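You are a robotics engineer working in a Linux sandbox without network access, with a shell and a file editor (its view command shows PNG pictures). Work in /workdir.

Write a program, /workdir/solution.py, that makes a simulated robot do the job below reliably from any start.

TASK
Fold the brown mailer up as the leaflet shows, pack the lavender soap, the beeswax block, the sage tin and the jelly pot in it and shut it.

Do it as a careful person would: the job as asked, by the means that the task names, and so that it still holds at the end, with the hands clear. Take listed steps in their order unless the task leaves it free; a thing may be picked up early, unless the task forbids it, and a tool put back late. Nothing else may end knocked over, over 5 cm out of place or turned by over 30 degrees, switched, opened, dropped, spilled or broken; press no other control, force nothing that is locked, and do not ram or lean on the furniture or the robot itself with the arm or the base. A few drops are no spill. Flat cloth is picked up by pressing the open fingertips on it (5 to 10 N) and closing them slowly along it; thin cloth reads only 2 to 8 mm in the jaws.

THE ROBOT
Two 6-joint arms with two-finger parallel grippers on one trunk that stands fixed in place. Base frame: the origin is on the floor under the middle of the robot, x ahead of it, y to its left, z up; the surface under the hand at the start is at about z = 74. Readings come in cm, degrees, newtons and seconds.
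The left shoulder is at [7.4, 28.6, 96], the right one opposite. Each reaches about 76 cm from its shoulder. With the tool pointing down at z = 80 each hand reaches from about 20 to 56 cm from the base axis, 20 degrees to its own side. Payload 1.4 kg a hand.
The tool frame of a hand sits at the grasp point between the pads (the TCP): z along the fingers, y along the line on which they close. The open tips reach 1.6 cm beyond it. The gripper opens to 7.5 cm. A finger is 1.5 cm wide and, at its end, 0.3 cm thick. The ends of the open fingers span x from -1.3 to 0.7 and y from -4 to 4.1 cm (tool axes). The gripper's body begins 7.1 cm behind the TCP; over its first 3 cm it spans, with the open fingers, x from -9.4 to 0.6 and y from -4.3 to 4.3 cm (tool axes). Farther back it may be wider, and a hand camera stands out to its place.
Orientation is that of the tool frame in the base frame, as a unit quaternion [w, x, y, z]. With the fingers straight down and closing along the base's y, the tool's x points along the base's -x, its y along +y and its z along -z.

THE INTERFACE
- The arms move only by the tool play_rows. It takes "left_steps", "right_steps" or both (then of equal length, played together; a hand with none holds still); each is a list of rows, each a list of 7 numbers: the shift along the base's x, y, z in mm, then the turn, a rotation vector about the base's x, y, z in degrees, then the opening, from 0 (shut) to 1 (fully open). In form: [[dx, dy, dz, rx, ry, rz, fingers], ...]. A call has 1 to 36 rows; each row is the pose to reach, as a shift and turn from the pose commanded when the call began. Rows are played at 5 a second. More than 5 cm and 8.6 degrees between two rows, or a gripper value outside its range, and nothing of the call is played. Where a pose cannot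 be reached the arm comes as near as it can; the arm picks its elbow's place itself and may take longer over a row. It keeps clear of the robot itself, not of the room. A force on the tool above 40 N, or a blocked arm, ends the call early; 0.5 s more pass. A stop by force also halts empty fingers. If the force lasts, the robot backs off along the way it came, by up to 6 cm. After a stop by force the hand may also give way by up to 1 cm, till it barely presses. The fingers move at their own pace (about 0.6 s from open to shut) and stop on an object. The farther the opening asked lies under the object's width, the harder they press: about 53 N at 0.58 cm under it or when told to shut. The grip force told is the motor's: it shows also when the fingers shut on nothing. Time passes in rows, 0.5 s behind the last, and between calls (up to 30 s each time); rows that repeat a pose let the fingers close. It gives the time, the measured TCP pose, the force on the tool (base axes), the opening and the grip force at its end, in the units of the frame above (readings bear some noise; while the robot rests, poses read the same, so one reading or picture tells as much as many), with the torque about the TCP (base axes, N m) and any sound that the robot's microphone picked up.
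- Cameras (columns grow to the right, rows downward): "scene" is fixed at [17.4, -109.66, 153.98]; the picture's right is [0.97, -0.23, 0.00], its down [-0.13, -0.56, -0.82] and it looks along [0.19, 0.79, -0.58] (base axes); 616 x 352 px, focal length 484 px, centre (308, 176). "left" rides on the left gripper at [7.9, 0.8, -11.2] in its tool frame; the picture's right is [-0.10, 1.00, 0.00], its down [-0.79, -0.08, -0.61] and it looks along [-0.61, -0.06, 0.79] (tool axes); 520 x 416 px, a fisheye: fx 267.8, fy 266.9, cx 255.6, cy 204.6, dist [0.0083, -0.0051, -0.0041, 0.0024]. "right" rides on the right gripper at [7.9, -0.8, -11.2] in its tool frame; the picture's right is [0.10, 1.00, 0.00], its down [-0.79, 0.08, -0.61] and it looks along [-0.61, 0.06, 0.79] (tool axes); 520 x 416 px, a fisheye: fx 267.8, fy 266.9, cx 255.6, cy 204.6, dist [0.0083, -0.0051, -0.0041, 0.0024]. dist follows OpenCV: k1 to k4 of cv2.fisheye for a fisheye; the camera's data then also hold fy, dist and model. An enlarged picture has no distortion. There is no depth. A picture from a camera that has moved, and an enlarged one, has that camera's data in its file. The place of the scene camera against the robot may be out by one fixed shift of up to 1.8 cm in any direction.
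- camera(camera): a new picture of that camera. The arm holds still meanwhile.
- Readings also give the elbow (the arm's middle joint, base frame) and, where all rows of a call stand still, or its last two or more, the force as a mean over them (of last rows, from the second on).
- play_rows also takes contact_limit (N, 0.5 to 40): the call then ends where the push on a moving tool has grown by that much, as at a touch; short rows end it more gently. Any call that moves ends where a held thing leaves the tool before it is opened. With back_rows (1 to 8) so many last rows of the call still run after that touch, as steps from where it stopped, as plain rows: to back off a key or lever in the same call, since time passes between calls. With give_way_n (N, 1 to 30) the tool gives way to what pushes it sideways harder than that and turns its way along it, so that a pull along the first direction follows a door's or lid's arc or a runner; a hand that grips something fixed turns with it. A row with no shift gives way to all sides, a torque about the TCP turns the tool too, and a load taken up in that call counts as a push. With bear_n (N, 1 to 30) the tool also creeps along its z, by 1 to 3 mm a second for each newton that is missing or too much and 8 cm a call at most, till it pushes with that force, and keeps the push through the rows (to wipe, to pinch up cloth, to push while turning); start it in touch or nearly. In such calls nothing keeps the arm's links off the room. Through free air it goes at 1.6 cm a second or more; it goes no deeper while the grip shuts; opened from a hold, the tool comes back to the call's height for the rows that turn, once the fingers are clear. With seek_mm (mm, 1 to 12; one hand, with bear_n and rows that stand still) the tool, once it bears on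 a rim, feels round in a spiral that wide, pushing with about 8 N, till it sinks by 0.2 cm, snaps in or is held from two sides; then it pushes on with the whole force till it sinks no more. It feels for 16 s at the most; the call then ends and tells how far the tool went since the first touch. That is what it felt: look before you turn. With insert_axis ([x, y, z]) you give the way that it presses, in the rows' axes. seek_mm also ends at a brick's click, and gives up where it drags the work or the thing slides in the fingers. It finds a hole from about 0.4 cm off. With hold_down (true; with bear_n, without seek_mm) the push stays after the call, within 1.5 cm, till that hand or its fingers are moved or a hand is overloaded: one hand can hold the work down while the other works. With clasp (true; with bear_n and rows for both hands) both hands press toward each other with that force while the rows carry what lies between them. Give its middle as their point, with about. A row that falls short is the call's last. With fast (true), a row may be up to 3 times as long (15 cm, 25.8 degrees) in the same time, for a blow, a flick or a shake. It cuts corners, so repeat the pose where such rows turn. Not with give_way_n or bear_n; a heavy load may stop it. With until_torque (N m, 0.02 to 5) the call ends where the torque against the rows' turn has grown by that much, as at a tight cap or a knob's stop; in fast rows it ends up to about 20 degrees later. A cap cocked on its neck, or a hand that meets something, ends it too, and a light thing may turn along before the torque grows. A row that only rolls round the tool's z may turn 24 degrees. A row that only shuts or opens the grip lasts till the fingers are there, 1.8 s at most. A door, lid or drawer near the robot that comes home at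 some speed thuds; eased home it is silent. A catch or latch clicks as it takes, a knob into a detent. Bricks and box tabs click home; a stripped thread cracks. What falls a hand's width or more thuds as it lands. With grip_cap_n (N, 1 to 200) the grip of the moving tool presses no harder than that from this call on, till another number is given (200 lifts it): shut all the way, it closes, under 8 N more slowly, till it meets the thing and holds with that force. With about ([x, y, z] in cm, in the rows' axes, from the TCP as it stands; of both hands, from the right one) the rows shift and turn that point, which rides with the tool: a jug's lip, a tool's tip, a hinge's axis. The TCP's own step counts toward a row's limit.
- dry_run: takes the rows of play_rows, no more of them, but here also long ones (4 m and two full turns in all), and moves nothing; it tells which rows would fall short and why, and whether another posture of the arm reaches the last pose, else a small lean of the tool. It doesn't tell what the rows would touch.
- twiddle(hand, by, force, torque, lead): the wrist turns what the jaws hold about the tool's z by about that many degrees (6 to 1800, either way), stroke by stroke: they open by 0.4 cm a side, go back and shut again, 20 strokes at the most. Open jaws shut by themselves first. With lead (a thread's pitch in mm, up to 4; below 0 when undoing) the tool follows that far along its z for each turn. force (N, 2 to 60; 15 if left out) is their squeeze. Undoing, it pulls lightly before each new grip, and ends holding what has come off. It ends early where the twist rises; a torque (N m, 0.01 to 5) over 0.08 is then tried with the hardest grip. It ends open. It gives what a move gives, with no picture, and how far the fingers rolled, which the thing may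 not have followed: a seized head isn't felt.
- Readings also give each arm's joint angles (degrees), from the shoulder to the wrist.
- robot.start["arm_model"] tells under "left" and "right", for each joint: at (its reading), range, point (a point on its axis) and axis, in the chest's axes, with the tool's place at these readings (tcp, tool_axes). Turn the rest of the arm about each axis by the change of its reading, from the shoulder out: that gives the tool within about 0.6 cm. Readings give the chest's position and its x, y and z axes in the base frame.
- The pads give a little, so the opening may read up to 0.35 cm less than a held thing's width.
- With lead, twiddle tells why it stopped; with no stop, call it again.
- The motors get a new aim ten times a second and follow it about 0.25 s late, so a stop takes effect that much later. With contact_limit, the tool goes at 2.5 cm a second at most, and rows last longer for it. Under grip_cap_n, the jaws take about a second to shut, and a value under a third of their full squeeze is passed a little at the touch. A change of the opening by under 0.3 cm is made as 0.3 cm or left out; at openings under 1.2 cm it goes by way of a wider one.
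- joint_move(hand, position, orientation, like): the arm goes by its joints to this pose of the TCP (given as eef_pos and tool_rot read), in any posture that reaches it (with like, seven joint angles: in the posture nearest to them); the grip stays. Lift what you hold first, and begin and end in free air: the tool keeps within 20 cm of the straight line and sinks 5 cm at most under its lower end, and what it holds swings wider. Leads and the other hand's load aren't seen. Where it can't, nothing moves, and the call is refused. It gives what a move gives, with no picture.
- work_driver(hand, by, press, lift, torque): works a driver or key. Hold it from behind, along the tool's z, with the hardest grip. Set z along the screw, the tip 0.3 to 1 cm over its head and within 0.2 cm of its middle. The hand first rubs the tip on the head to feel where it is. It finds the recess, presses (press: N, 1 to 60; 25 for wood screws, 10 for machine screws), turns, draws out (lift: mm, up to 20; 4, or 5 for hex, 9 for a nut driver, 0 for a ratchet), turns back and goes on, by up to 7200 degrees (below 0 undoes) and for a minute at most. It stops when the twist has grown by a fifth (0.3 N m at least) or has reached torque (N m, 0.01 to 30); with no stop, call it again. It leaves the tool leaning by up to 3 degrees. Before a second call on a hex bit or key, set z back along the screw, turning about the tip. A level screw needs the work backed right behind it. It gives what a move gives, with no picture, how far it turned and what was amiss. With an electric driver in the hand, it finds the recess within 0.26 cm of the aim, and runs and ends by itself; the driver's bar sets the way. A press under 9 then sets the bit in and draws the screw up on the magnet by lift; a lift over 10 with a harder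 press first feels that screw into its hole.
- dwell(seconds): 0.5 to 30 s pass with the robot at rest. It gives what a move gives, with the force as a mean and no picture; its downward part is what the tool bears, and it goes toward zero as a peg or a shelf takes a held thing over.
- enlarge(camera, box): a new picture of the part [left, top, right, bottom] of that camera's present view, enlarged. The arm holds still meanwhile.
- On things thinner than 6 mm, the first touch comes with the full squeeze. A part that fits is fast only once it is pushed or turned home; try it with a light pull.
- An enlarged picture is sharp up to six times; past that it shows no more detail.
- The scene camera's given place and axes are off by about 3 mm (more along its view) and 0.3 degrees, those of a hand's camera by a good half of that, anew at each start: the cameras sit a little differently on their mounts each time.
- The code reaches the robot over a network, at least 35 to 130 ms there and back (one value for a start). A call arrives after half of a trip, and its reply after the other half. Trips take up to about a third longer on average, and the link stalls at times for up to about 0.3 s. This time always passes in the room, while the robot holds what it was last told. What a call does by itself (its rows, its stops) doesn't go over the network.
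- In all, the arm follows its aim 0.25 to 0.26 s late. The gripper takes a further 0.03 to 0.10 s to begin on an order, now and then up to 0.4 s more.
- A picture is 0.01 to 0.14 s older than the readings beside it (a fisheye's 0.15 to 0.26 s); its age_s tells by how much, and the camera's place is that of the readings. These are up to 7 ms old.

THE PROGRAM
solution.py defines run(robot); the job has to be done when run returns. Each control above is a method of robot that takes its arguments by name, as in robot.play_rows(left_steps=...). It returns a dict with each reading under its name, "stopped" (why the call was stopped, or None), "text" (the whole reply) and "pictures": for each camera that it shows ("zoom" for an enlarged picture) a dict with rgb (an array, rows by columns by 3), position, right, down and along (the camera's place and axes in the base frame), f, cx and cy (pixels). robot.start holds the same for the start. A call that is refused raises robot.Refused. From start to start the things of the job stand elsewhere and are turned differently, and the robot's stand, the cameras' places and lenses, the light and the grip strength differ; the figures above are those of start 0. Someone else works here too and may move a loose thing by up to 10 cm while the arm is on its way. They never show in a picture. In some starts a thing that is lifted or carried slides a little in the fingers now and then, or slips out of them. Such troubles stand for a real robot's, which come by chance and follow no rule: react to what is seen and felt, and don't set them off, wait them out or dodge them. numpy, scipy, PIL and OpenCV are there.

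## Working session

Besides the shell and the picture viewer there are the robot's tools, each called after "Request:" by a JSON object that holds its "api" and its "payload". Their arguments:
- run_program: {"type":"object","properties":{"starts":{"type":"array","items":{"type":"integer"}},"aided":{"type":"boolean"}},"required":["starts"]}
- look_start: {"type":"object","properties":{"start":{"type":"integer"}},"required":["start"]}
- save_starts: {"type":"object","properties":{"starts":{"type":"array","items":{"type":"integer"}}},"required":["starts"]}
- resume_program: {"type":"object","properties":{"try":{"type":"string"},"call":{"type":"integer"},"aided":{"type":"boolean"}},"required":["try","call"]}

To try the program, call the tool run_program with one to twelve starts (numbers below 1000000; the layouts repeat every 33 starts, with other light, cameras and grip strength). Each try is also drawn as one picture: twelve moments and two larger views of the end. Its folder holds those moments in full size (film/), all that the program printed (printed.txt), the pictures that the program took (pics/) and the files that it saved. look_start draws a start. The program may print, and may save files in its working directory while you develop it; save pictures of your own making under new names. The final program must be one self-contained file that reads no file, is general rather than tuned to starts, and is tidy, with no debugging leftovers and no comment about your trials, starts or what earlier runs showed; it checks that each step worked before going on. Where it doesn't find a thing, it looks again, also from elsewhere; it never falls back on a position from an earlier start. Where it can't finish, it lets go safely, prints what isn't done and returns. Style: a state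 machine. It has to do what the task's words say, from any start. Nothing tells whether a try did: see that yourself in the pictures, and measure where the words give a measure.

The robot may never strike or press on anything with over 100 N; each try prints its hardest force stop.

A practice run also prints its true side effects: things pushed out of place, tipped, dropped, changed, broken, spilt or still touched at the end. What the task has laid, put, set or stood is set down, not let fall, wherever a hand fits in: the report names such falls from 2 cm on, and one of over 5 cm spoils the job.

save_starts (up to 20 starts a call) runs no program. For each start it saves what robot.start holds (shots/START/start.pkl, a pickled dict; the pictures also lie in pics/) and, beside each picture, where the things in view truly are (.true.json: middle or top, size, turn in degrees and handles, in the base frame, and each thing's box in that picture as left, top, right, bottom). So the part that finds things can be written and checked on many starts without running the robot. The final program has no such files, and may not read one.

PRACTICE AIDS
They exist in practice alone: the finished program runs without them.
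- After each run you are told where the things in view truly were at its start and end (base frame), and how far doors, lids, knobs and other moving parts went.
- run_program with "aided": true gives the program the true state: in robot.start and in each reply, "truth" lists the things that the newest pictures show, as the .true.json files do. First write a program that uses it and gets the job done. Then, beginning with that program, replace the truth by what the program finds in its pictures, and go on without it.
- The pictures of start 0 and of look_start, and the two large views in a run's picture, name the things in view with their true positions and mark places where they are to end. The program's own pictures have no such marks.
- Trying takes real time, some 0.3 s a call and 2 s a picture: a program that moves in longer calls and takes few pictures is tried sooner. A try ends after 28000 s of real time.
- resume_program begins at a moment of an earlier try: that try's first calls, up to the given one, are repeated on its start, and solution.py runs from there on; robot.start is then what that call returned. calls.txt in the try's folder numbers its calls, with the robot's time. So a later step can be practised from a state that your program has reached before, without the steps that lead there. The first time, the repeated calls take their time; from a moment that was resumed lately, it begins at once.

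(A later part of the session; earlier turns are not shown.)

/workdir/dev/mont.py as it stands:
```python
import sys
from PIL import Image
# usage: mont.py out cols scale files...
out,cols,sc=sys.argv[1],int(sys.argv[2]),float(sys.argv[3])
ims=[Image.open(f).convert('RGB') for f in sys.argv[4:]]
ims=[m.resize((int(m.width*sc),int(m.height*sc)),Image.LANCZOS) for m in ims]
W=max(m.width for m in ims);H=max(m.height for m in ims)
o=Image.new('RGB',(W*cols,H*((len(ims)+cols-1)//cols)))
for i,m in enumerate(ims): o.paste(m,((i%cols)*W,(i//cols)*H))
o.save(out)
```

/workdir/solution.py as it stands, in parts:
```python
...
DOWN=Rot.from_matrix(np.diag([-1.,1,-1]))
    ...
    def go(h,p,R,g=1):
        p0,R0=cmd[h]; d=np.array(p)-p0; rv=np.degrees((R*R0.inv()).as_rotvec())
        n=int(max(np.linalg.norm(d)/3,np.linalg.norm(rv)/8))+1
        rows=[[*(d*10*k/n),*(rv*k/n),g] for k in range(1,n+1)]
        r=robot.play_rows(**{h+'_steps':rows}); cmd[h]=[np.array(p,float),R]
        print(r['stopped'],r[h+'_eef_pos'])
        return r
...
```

```bash
cd /workdir; d=$(ls -d runs/* | tail -1); python3 - <<E
import json,glob,numpy as np,cv2
from scipy.spatial.transform import Rotation as Rot
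L=json.load(open('$d/poses.json'))
fs=sorted(glob.glob('$d/pics/*zoom.png'))
out=[]
for (p,q,w),f in zip(L,fs):
    c=json.load(open(f[:-3]+'json')); im=cv2.imread(f)
    im=(255*(im/255.)**0.55).astype(np.uint8)
    im=cv2.resize(im,None,fx=2,fy=2,interpolation=cv2.INTER_CUBIC)
    R=Rot.from_quat([q[1],q[2],q[3],q[0]])
    def pr(x):
        d=R.apply(x)+p-np.array(c['position']); z=d@c['along']
        return int(2*(c['cx']+c['f']*(d@c['right'])/z)),int(2*(c['cy']+c['f']*(d@c['down'])/z))
    for z in range(-20,3,2):
        for x in range(-10,11,2):
            pt=[x,0,z] if len(out) in (0,1,4,5) else [0,x,z]
            if len(out) in (2,3): pt=[x,0,z]
            if len(out) in (0,1): pt=[0,x,z]
            if len(out)<4: cv2.circle(im,pr([x,0,z] if len(out)<2 else [0,x,z]),2 if (x or z) else 4,(0,0,255),-1)
    u,v=pr([0,0,-8]); 
    out.append(im[:, max(0,u-260):max(0,u-260)+520])
cv2.imwrite('dev/m.png',np.vstack([np.hstack(out[:3]),np.hstack(out[3:])]))
E
```

```text
(no output)
```

View /workdir/dev/m.png

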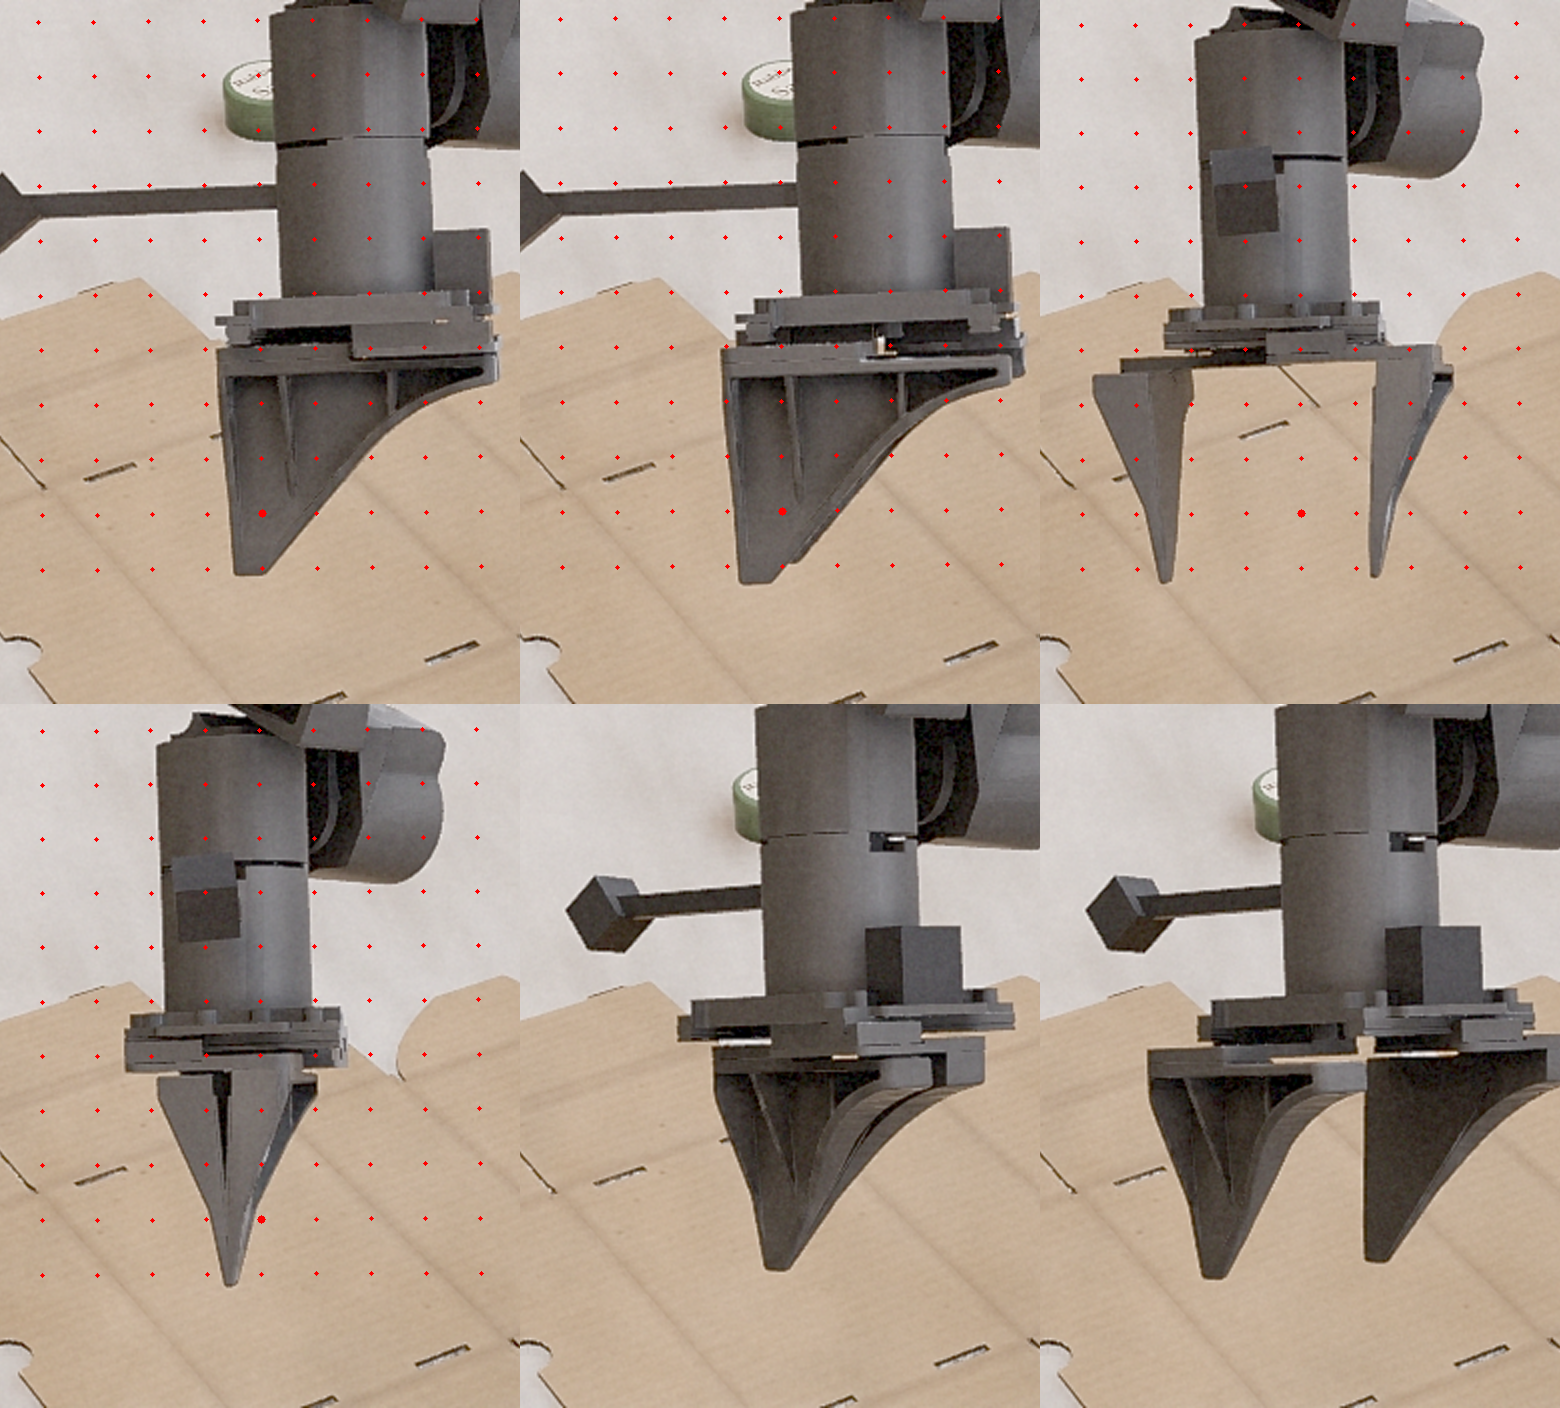

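```bash
cd /workdir
python3 - <<'E'
s=open('solution.py').read()
i=s.index("    sc=st[")
s=s[:i]+'''    go('left',[22,40,98],DOWN)
    go('right',[15,-52,98],Rot.from_euler('z',-40,degrees=True)*DOWN)
    robot.camera(camera='scene')
    for y in (130,180,230):
        for x in (220,290,350):
            robot.enlarge(camera='scene',box=[x,y,x+115,y+66])
'''
open('solution.py','w').write(s)
E
python3 - <<'E'
import json,pickle,numpy as np
for i in range(33):
    s=pickle.load(open(f'/workdir/shots/{i}/start.pkl','rb'))
    T={}
    for c in ['scene','left','right']:
        for t in json.load(open(f'/workdir/shots/{i}/pics/000_{c}.true.json'))['things']: T[t['name']]=t
    m=T['brown mailer']; lf=T.get('mailer leaflet',{})
    print(i,m['centre'],m['yaw']+90,[T[n]['centre'][:2] if n in T else None for n in('lavender soap','beeswax block','sage tin','jelly pot')],lf.get('centre'),lf.get('yaw'),np.round(s['left_eef_pos']),np.round(s['right_eef_pos']),s['chest position'][2],s['pictures']['left']['f'])
E
```

```text
0 [39.7, -10.4, 74.1] 18.0 [[47.9, -37.4], [28.8, 24.1], [47.7, 27.4], [33.1, -30.0]] None None [26.  6. 98.] [ 34. -20.  97.] 96.0 267.8
1 [43.4, 6.8, 74.1] -6.0 [[63.7, -29.2], [59.9, 27.2], [56.0, 44.8], [35.3, -32.6]] None None [30. 54. 95.] [ 35. -50.  95.] 96.0 267.8
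2 [43.6, -7.6, 74.1] 9.0 [[62.1, -25.6], [33.9, 19.3], [41.8, 31.8], [50.3, -38.9]] None None [26.  6. 98.] [ 30. -15.  99.] 96.0 267.8
3 [33.7, 5.3, 74.1] -28.0 [[52.6, -24.4], [30.3, 33.9], [59.8, 21.9], [35.0, -25.0]] None None [ 29.  17. 101.] [ 28. -45.  98.] 96.01 267.8
4 [36.3, 2.7, 74.1] -29.0 [[51.8, -26.1], [57.2, 25.9], [36.0, 27.5], [40.6, -36.4]] None None [27. 46. 98.] [ 36. -16.  95.] 95.99 267.8
5 [44.5, -0.9, 74.1] -28.0 [[62.5, -34.5], [68.6, 11.3], [38.1, 23.1], [38.3, -37.3]] None None [ 26.   8. 100.] [ 30. -14. 102.] 95.98 267.8
6 [40.1, -5.1, 74.1] -3.0 [[30.8, -41.1], [64.7, 16.0], [55.6, 14.9], [58.1, -30.2]] None None [29. 43. 98.] [ 34. -21.  98.] 96.0 267.8
7 [36.7, -0.4, 74.1] 5.0 [[51.5, -28.0], [50.8, 22.1], [25.8, 39.3], [22.7, -29.1]] None None [31. 12. 95.] [ 30. -13.  98.] 96.0 267.8
8 [45.0, -6.0, 74.1] -22.0 [[54.3, -35.5], [58.6, 21.2], [35.3, 26.9], [36.0, -31.7]] None None [31. 11. 98.] [ 30. -15.  98.] 96.0 267.8
9 [38.7, 7.8, 74.1] 6.0 [[48.4, -24.3], [63.6, 29.1], [36.7, 48.5], [55.3, -7.4]] None None [30. 26. 95.] [ 37. -46.  95.] 96.01 267.8
10 [35.2, 4.5, 74.1] -29.0 [[59.9, -21.7], [53.8, 28.5], [23.4, 25.3], [25.3, -32.3]] None None [36. 17. 95.] [ 32. -10.  95.] 95.99 267.8
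11 [44.4, 5.7, 74.1] 35.0 [[58.8, -24.7], [42.5, 31.4], [32.6, 31.6], [50.2, -31.7]] None None [36. 16. 95.] [ 28. -45. 101.] 95.99 267.8
12 [28.2, -0.6, 74.1] 26.0 [[50.8, -15.1], [47.5, 32.8], [26.4, 39.2], [20.7, -23.6]] None None [33. 22. 95.] [ 25.  -9. 100.] 96.01 267.8
13 [35.6, -8.7, 74.1] -16.0 [[57.1, -30.9], [40.1, 28.6], [30.0, 24.7], [51.2, -38.6]] None None [32.  8. 95.] [ 23. -49. 103.] 96.0 267.8
14 [43.5, 1.9, 74.1] 9.0 [[59.7, -13.4], [50.0, 40.0], [40.6, 39.3], [48.9, -30.1]] None None [ 32.  23. 101.] [32. -9. 95.] 95.99 267.8
15 [34.4, 0.3, 74.1] 0.0 [[55.4, -23.8], [42.8, 37.0], [64.9, 20.8], [63.5, -21.9]] None None [31. 12. 95.] [32. -9. 95.] 96.01 267.8
16 [45.9, -11.4, 74.1] 32.0 [[60.3, -34.1], [52.3, 19.6], [36.7, 20.5], [46.7, -43.0]] None None [27.  5. 95.] [ 29. -16. 100.] 96.01 267.8
17 [43.4, -4.5, 74.1] -2.0 [[63.2, -26.3], [51.2, 26.7], [33.2, 26.6], [35.7, -35.0]] None None [31. 11. 97.] [ 35. -18.  95.] 96.0 267.8
18 [37.8, -1.9, 74.1] -35.0 [[34.5, -32.6], [43.1, 35.4], [30.9, 23.4], [24.4, -24.9]] None None [35. 18. 95.] [ 35. -19.  95.] 96.0 267.8
19 [40.9, -0.1, 74.1] 12.0 [[65.9, -16.1], [47.1, 25.3], [28.6, 29.9], [45.6, -27.7]] None None [34. 20. 95.] [ 31. -12.  95.] 96.0 267.8
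20 [38.3, -3.9, 74.1] 10.0 [[63.2, -33.5], [42.6, 20.0], [62.8, 19.5], [54.3, -28.9]] None None [35. 50. 95.] [ 24. -48.  98.] 95.98 267.8
21 [45.7, -14.9, 74.1] -27.0 [[50.7, -41.8], [52.4, 15.4], [56.3, 24.7], [40.0, -42.9]] None None [30. 40. 98.] [ 22. -51.  98.] 95.99 267.8
22 [39.9, 3.7, 74.1] -15.0 [[46.3, -19.2], [35.1, 43.0], [68.4, 22.0], [59.5, -24.0]] None None [ 28.  18. 101.] [ 31. -11.  98.] 96.0 267.8
23 [35.3, -15.4, 74.1] -22.0 [[25.7, -41.4], [39.9, 25.6], [29.8, 12.2], [44.0, -43.4]] None None [27.  2. 98.] [ 27. -29.  99.] 96.01 267.8
24 [32.3, -7.1, 74.1] -15.0 [[50.0, -34.2], [52.1, 13.0], [30.9, 20.8], [40.8, -39.5]] None None [27.  3. 98.] [ 32. -23. 101.] 96.02 267.8
25 [35.8, 16.1, 74.1] 245.0 [[25.7, -20.8], [48.9, 40.5], [27.0, 44.1], [34.2, -26.7]] None None [ 28.  28. 102.] [27. -1. 95.] 95.97 267.8
26 [42.7, 3.5, 74.1] -28.0 [[61.7, -20.2], [41.4, 27.5], [57.8, 32.9], [47.3, -32.4]] None None [34. 20. 95.] [ 32. -10.  97.] 95.99 267.8
27 [32.3, 0.7, 74.1] -11.0 [[44.3, -35.4], [51.8, 25.1], [35.3, 31.7], [64.8, -23.0]] None None [38. 19. 95.] [ 30. -13. 100.] 96.02 267.8
28 [32.5, 0.7, 74.1] -16.0 [[49.4, -32.4], [49.5, 25.7], [23.2, 34.0], [65.0, -25.7]] None None [ 30.  14. 102.] [ 32. -10.  95.] 96.0 267.8
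29 [27.7, 7.2, 74.1] 11.0 [[38.1, -22.2], [37.1, 30.0], [43.1, 41.3], [27.0, -23.2]] None None [34. 26. 95.] [32. -9. 95.] 95.99 267.8
30 [33.5, 4.6, 74.1] -9.0 [[48.5, -18.0], [26.9, 44.0], [56.1, 32.1], [57.1, -14.0]] None None [37. 21. 95.] [27. -4. 98.] 96.01 267.8
31 [39.2, 7.2, 74.1] -18.0 [[41.5, -29.5], [50.0, 38.7], [59.4, 27.1], [54.5, -28.8]] None None [36. 16. 95.] [ 31. -13.  95.] 95.99 267.8
32 [41.9, -7.7, 74.1] 14.0 [[63.1, -27.9], [46.9, 23.9], [31.8, 28.9], [39.0, -44.2]] None None [ 26.   9. 101.] [ 33. -22.  95.] 96.01 267.8
```

Request:
{"api": "run_program", "payload": {"starts": [2]}}

```text
start 2: the program ran to its end; ended at 7 s after 12 calls; force stops 0; side effects: none; picture: runs/008_start2/film.png
truly, at the start (base frame, cm): brown mailer middle [43.6, -7.6, 74.1], turned -81.0 degrees; lavender soap middle [62.1, -25.6, 75.2], turned -52.0 degrees; brown mailer inside top [44.0, -7.5, 74.3], turned -81.0 degrees; beeswax block middle [33.9, 19.3, 75.0], turned -5.0 degrees; sage tin middle [41.8, 31.8, 75.2], turned 102.0 degrees; jelly pot middle [50.3, -38.9, 75.9], turned 173.0 degrees; brown mailer left front ear middle [32.7, 3.1, 74.1], turned to -0.0 degrees (shut 90.0, open 0.0); brown mailer front wall middle [34.4, -9.0, 74.1], turned to 0.0 degrees (shut 90.0, open 0.0); brown mailer right front ear middle [36.4, -21.1, 74.1], turned to -0.0 degrees (shut 90.0, open 0.0); brown mailer left wall top middle [41.1, 8.7, 74.1], turned to 0.0 degrees (shut 90.0, open 0.0); brown mailer left outer wall middle [41.6, 5.3, 74.1], turned to 0.0 degrees (shut 90.0, open 0.0); brown mailer left inner wall middle [40.5, 12.1, 74.1], turned to 0.0 degrees (shut 90.0, open 0.0); brown mailer right outer wall middle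 [45.6, -20.4, 74.1], turned to 0.0 degrees (shut 90.0, open 0.0); brown mailer right wall top middle [46.1, -23.9, 74.1], turned to 0.0 degrees (shut 90.0, open 0.0); brown mailer right inner wall middle [46.6, -27.3, 74.1], turned to 0.0 degrees (shut 90.0, open 0.0); brown mailer left back ear middle [50.8, 5.9, 74.1], turned to 0.0 degrees (shut 90.0, open 0.0)
truly, at the end (base frame, cm): brown mailer middle [43.6, -7.6, 74.1], turned -81.0 degrees; lavender soap middle [62.1, -25.6, 75.2], turned -52.0 degrees; brown mailer inside top [44.0, -7.5, 74.3], turned -81.0 degrees; beeswax block middle [33.9, 19.3, 75.0], turned -5.0 degrees; sage tin middle [41.8, 31.8, 75.2], turned 102.0 degrees; jelly pot middle [50.3, -38.9, 75.9], turned 173.0 degrees; brown mailer left inner wall middle [40.5, 12.1, 74.1], turned to 0.0 degrees (shut 90.0, open 0.0); brown mailer left wall top middle [41.1, 8.7, 74.1], turned to 0.0 degrees (shut 90.0, open 0.0); brown mailer right front ear middle [36.4, -21.1, 74.1], turned to -0.0 degrees (shut 90.0, open 0.0); brown mailer left front ear middle [32.7, 3.1, 74.1], turned to -0.0 degrees (shut 90.0, open 0.0)
truly, parts that move: brown mailer left front ear turns from 90 (shut) to 0 (open) degrees: -0 at the start, -0 to -0 on the way, -0 at the end; brown mailer front wall turns from 90 (shut) to 0 (open) degrees: 0 at the start, 0 to 0 on the way, 0 at the end; brown mailer right front ear turns from 90 (shut) to 0 (open) degrees: -0 at the start, -0 to -0 on the way, -0 at the end; brown mailer left wall top turns from 90 (shut) to 0 (open) degrees: 0 at the start, 0 to 0 on the way, 0 at the end; brown mailer left outer wall turns from 90 (shut) to 0 (open) degrees: 0 at the start, 0 to 0 on the way, 0 at the end;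 brown mailer left inner wall turns from 90 (shut) to 0 (open) degrees: 0 at the start, 0 to 0 on the way, 0 at the end; brown mailer right outer wall turns from 90 (shut) to 0 (open) degrees: 0 at the start, 0 to 0 on the way, 0 at the end; brown mailer right wall top turns from 90 (shut) to 0 (open) degrees: 0 at the start, 0 to 0 on the way, 0 at the end
None [21.48, 39.73, 97.7]
None [14.65, -51.38, 98.02]
```

```bash
cd /workdir; d=runs/008_start2; python3 - <<E
import json,glob,numpy as np,cv2
fs=sorted(glob.glob('$d/pics/*zoom.png'))
S=24; U=np.arange(-15,33,1/S); V=np.arange(-26,26,1/S)
uu,vv=np.meshgrid(U,V)
a=np.radians(9); c0=np.array([43.6,-7.6])
X=np.stack([c0[0]+np.cos(a)*uu-np.sin(a)*vv,c0[1]+np.sin(a)*uu+np.cos(a)*vv,0*uu+74.3],-1)
acc=np.zeros(uu.shape+(3,)); W=np.zeros(uu.shape)
for f in fs:
    c=json.load(open(f[:-3]+'json')); im=cv2.imread(f).astype(np.float32)
    D=X-c['position']; z=D@c['along']
    mx=(c['cx']+c['f']*(D@c['right'])/z).astype(np.float32); my=(c['cy']+c['f']*(D@c['down'])/z).astype(np.float32)
    w=np.clip(np.minimum(np.minimum(mx,615-mx),np.minimum(my,351-my)),0,None)**2
    acc+=cv2.remap(im,mx,my,cv2.INTER_CUBIC)*w[...,None]; W+=w
o=(acc/np.maximum(W,1e-6)[...,None]).clip(0,255).astype(np.uint8)
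cv2.imwrite('dev/rect.png',o[::-1])
E
python3 dev/mont.py dev/m.png 3 0.8 shots/25/pics/*.png
```

```text
(no output)
```

View /workdir/dev/rect.png

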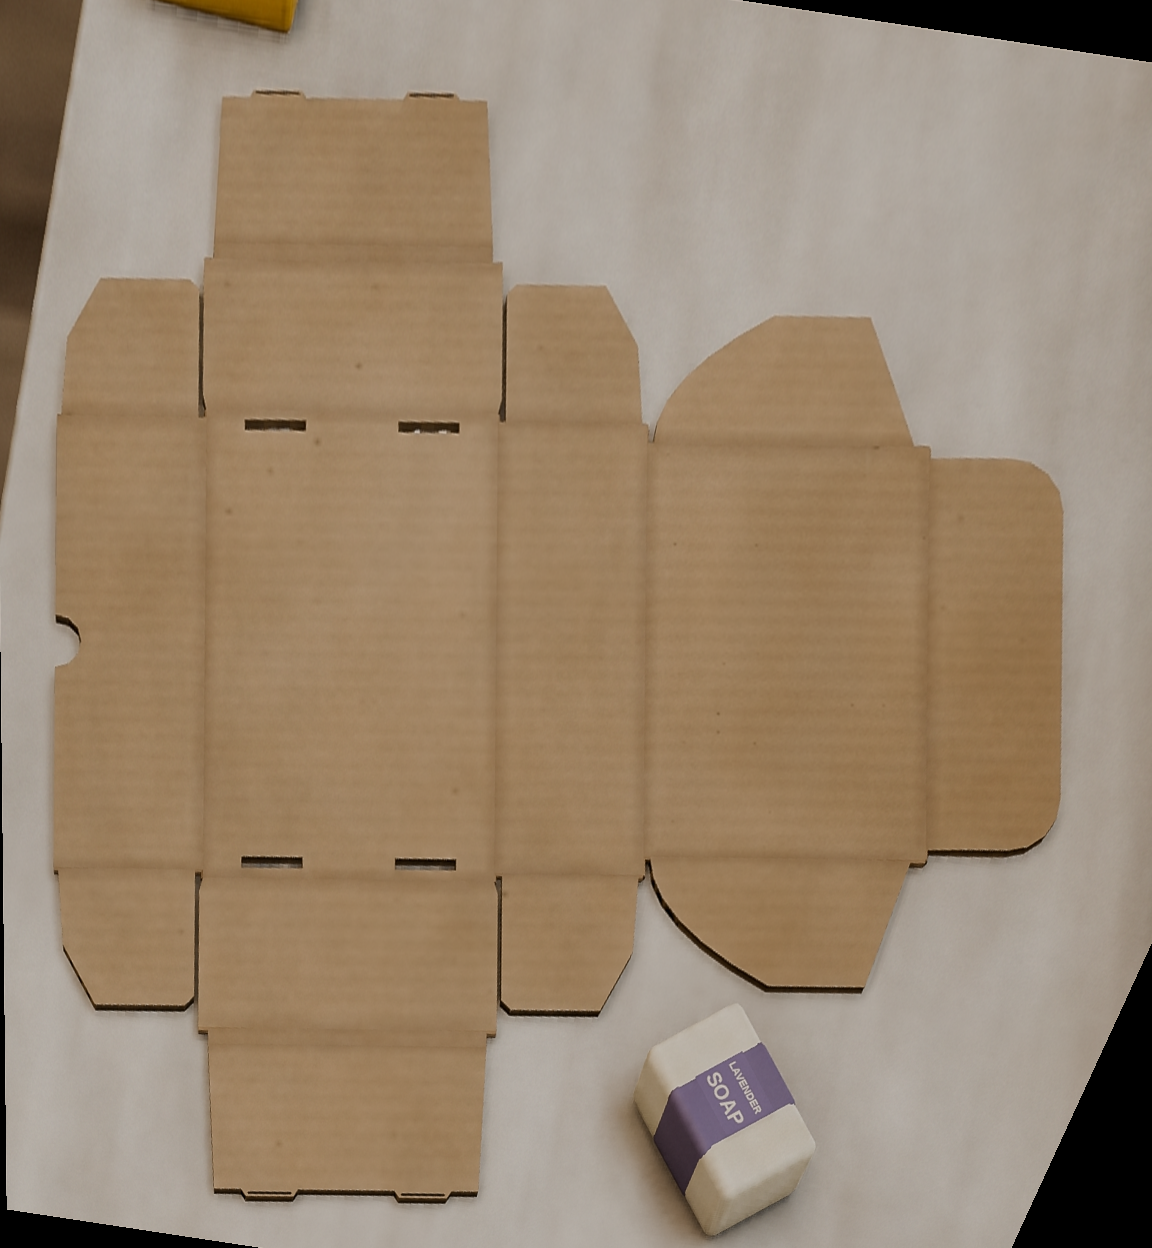

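View /workdir/dev/m.png

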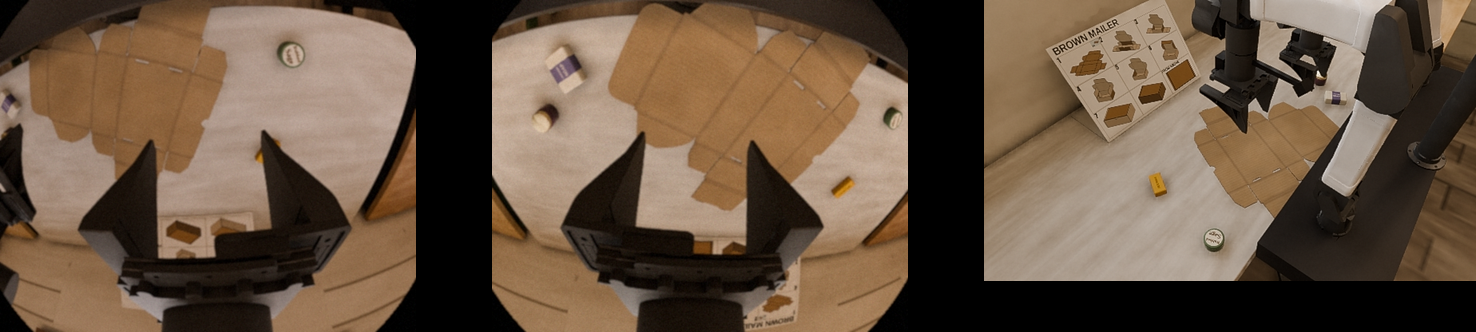

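```bash
cd /workdir; python3 - <<'E'
import json,numpy as np,collections
acc=collections.defaultdict(list)
for i in range(33):
    T={}
    for c in ['scene','left','right']:
        for t in json.load(open(f'shots/{i}/pics/000_{c}.true.json'))['things']: T[t['name']]=t
    c=np.array(T['brown mailer']['centre']); a=np.radians(T['brown mailer']['yaw']+90)
    if 'brown mailer left inner wall' in T and 'brown mailer right inner wall' in T:
        d=np.array(T['brown mailer left inner wall']['handles'][0])-T['brown mailer right inner wall']['handles'][0]; a=np.arctan2(-d[0],d[1])
    R=np.array([[np.cos(a),np.sin(a),0],[-np.sin(a),np.cos(a),0],[0,0,1]])
    for n,t in T.items():
        if 'pivot' in t: acc[n].append(np.r_[(R@(t['centre']-c))[:2],(R@(t['pivot']-c))[:2],(R@(t.get('handles',[c])[0]-c))[:2]])
for n,v in acc.items(): print(n,len(v),np.round(np.mean(v,0),2))
import cv2
im=cv2.imread('dev/rect.png')
M=cv2.getRotationMatrix2D((351,644.5),0.6,2.0); M[:,2]+=[-351+13*48,-644.5+24*48]
o=cv2.warpAffine(im,M,(44*48,25*48),flags=cv2.INTER_CUBIC)
for u in range(-13,31):
    for v in range(0,24):
        cv2.circle(o,((u+13)*48,(24-v)*48),3 if u%5==0 and v%5==0 else 1,(0,0,255),-1)
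cv2.imwrite('dev/m.png',o[:, :2112])
E
```

```text
brown mailer right front ear 28 [ -9.17 -12.25  -9.36  -9.5   -8.77 -14.45]
brown mailer front wall 26 [-9.28 -0.   -6.15 -0.01  0.    0.  ]
brown mailer left front ear 27 [-9.17 12.23 -9.39  9.49 -8.79 14.42]
brown mailer left inner wall 27 [-2.000e-02  1.991e+01 -2.000e-02  1.681e+01 -1.000e-02  2.224e+01]
brown mailer left wall top 28 [-0.02 16.49 -0.03 16.12  0.    0.  ]
brown mailer right outer wall 30 [ 1.00e-02 -1.30e+01 -0.00e+00 -9.84e+00  0.00e+00  0.00e+00]
brown mailer left outer wall 28 [-1.00e-02  1.30e+01 -2.00e-02  9.83e+00  0.00e+00  0.00e+00]
brown mailer right wall top 27 [-1.000e-02 -1.649e+01  0.000e+00 -1.613e+01  0.000e+00  0.000e+00]
brown mailer right inner wall 27 [ 0.000e+00 -1.992e+01  0.000e+00 -1.681e+01 -1.000e-02 -2.224e+01]
brown mailer right back ear 21 [  9.16 -12.25   9.37  -9.48   8.78 -14.45]
brown mailer left back ear 14 [ 9.16 12.27  9.36  9.51  8.75 14.47]
brown mailer back wall 12 [9.33 0.02 6.15 0.   0.   0.  ]
brown mailer right lid wing 5 [ 18.52 -11.08  18.26  -8.75  19.8  -13.34]
brown mailer lid 6 [18.43  0.07 12.42  0.04  0.    0.  ]
brown mailer tuck flap 2 [27.19  0.09 24.41  0.03 29.22  0.07]
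brown mailer left lid wing 8 [18.52 11.09 18.24  8.76 19.79 13.37]
```

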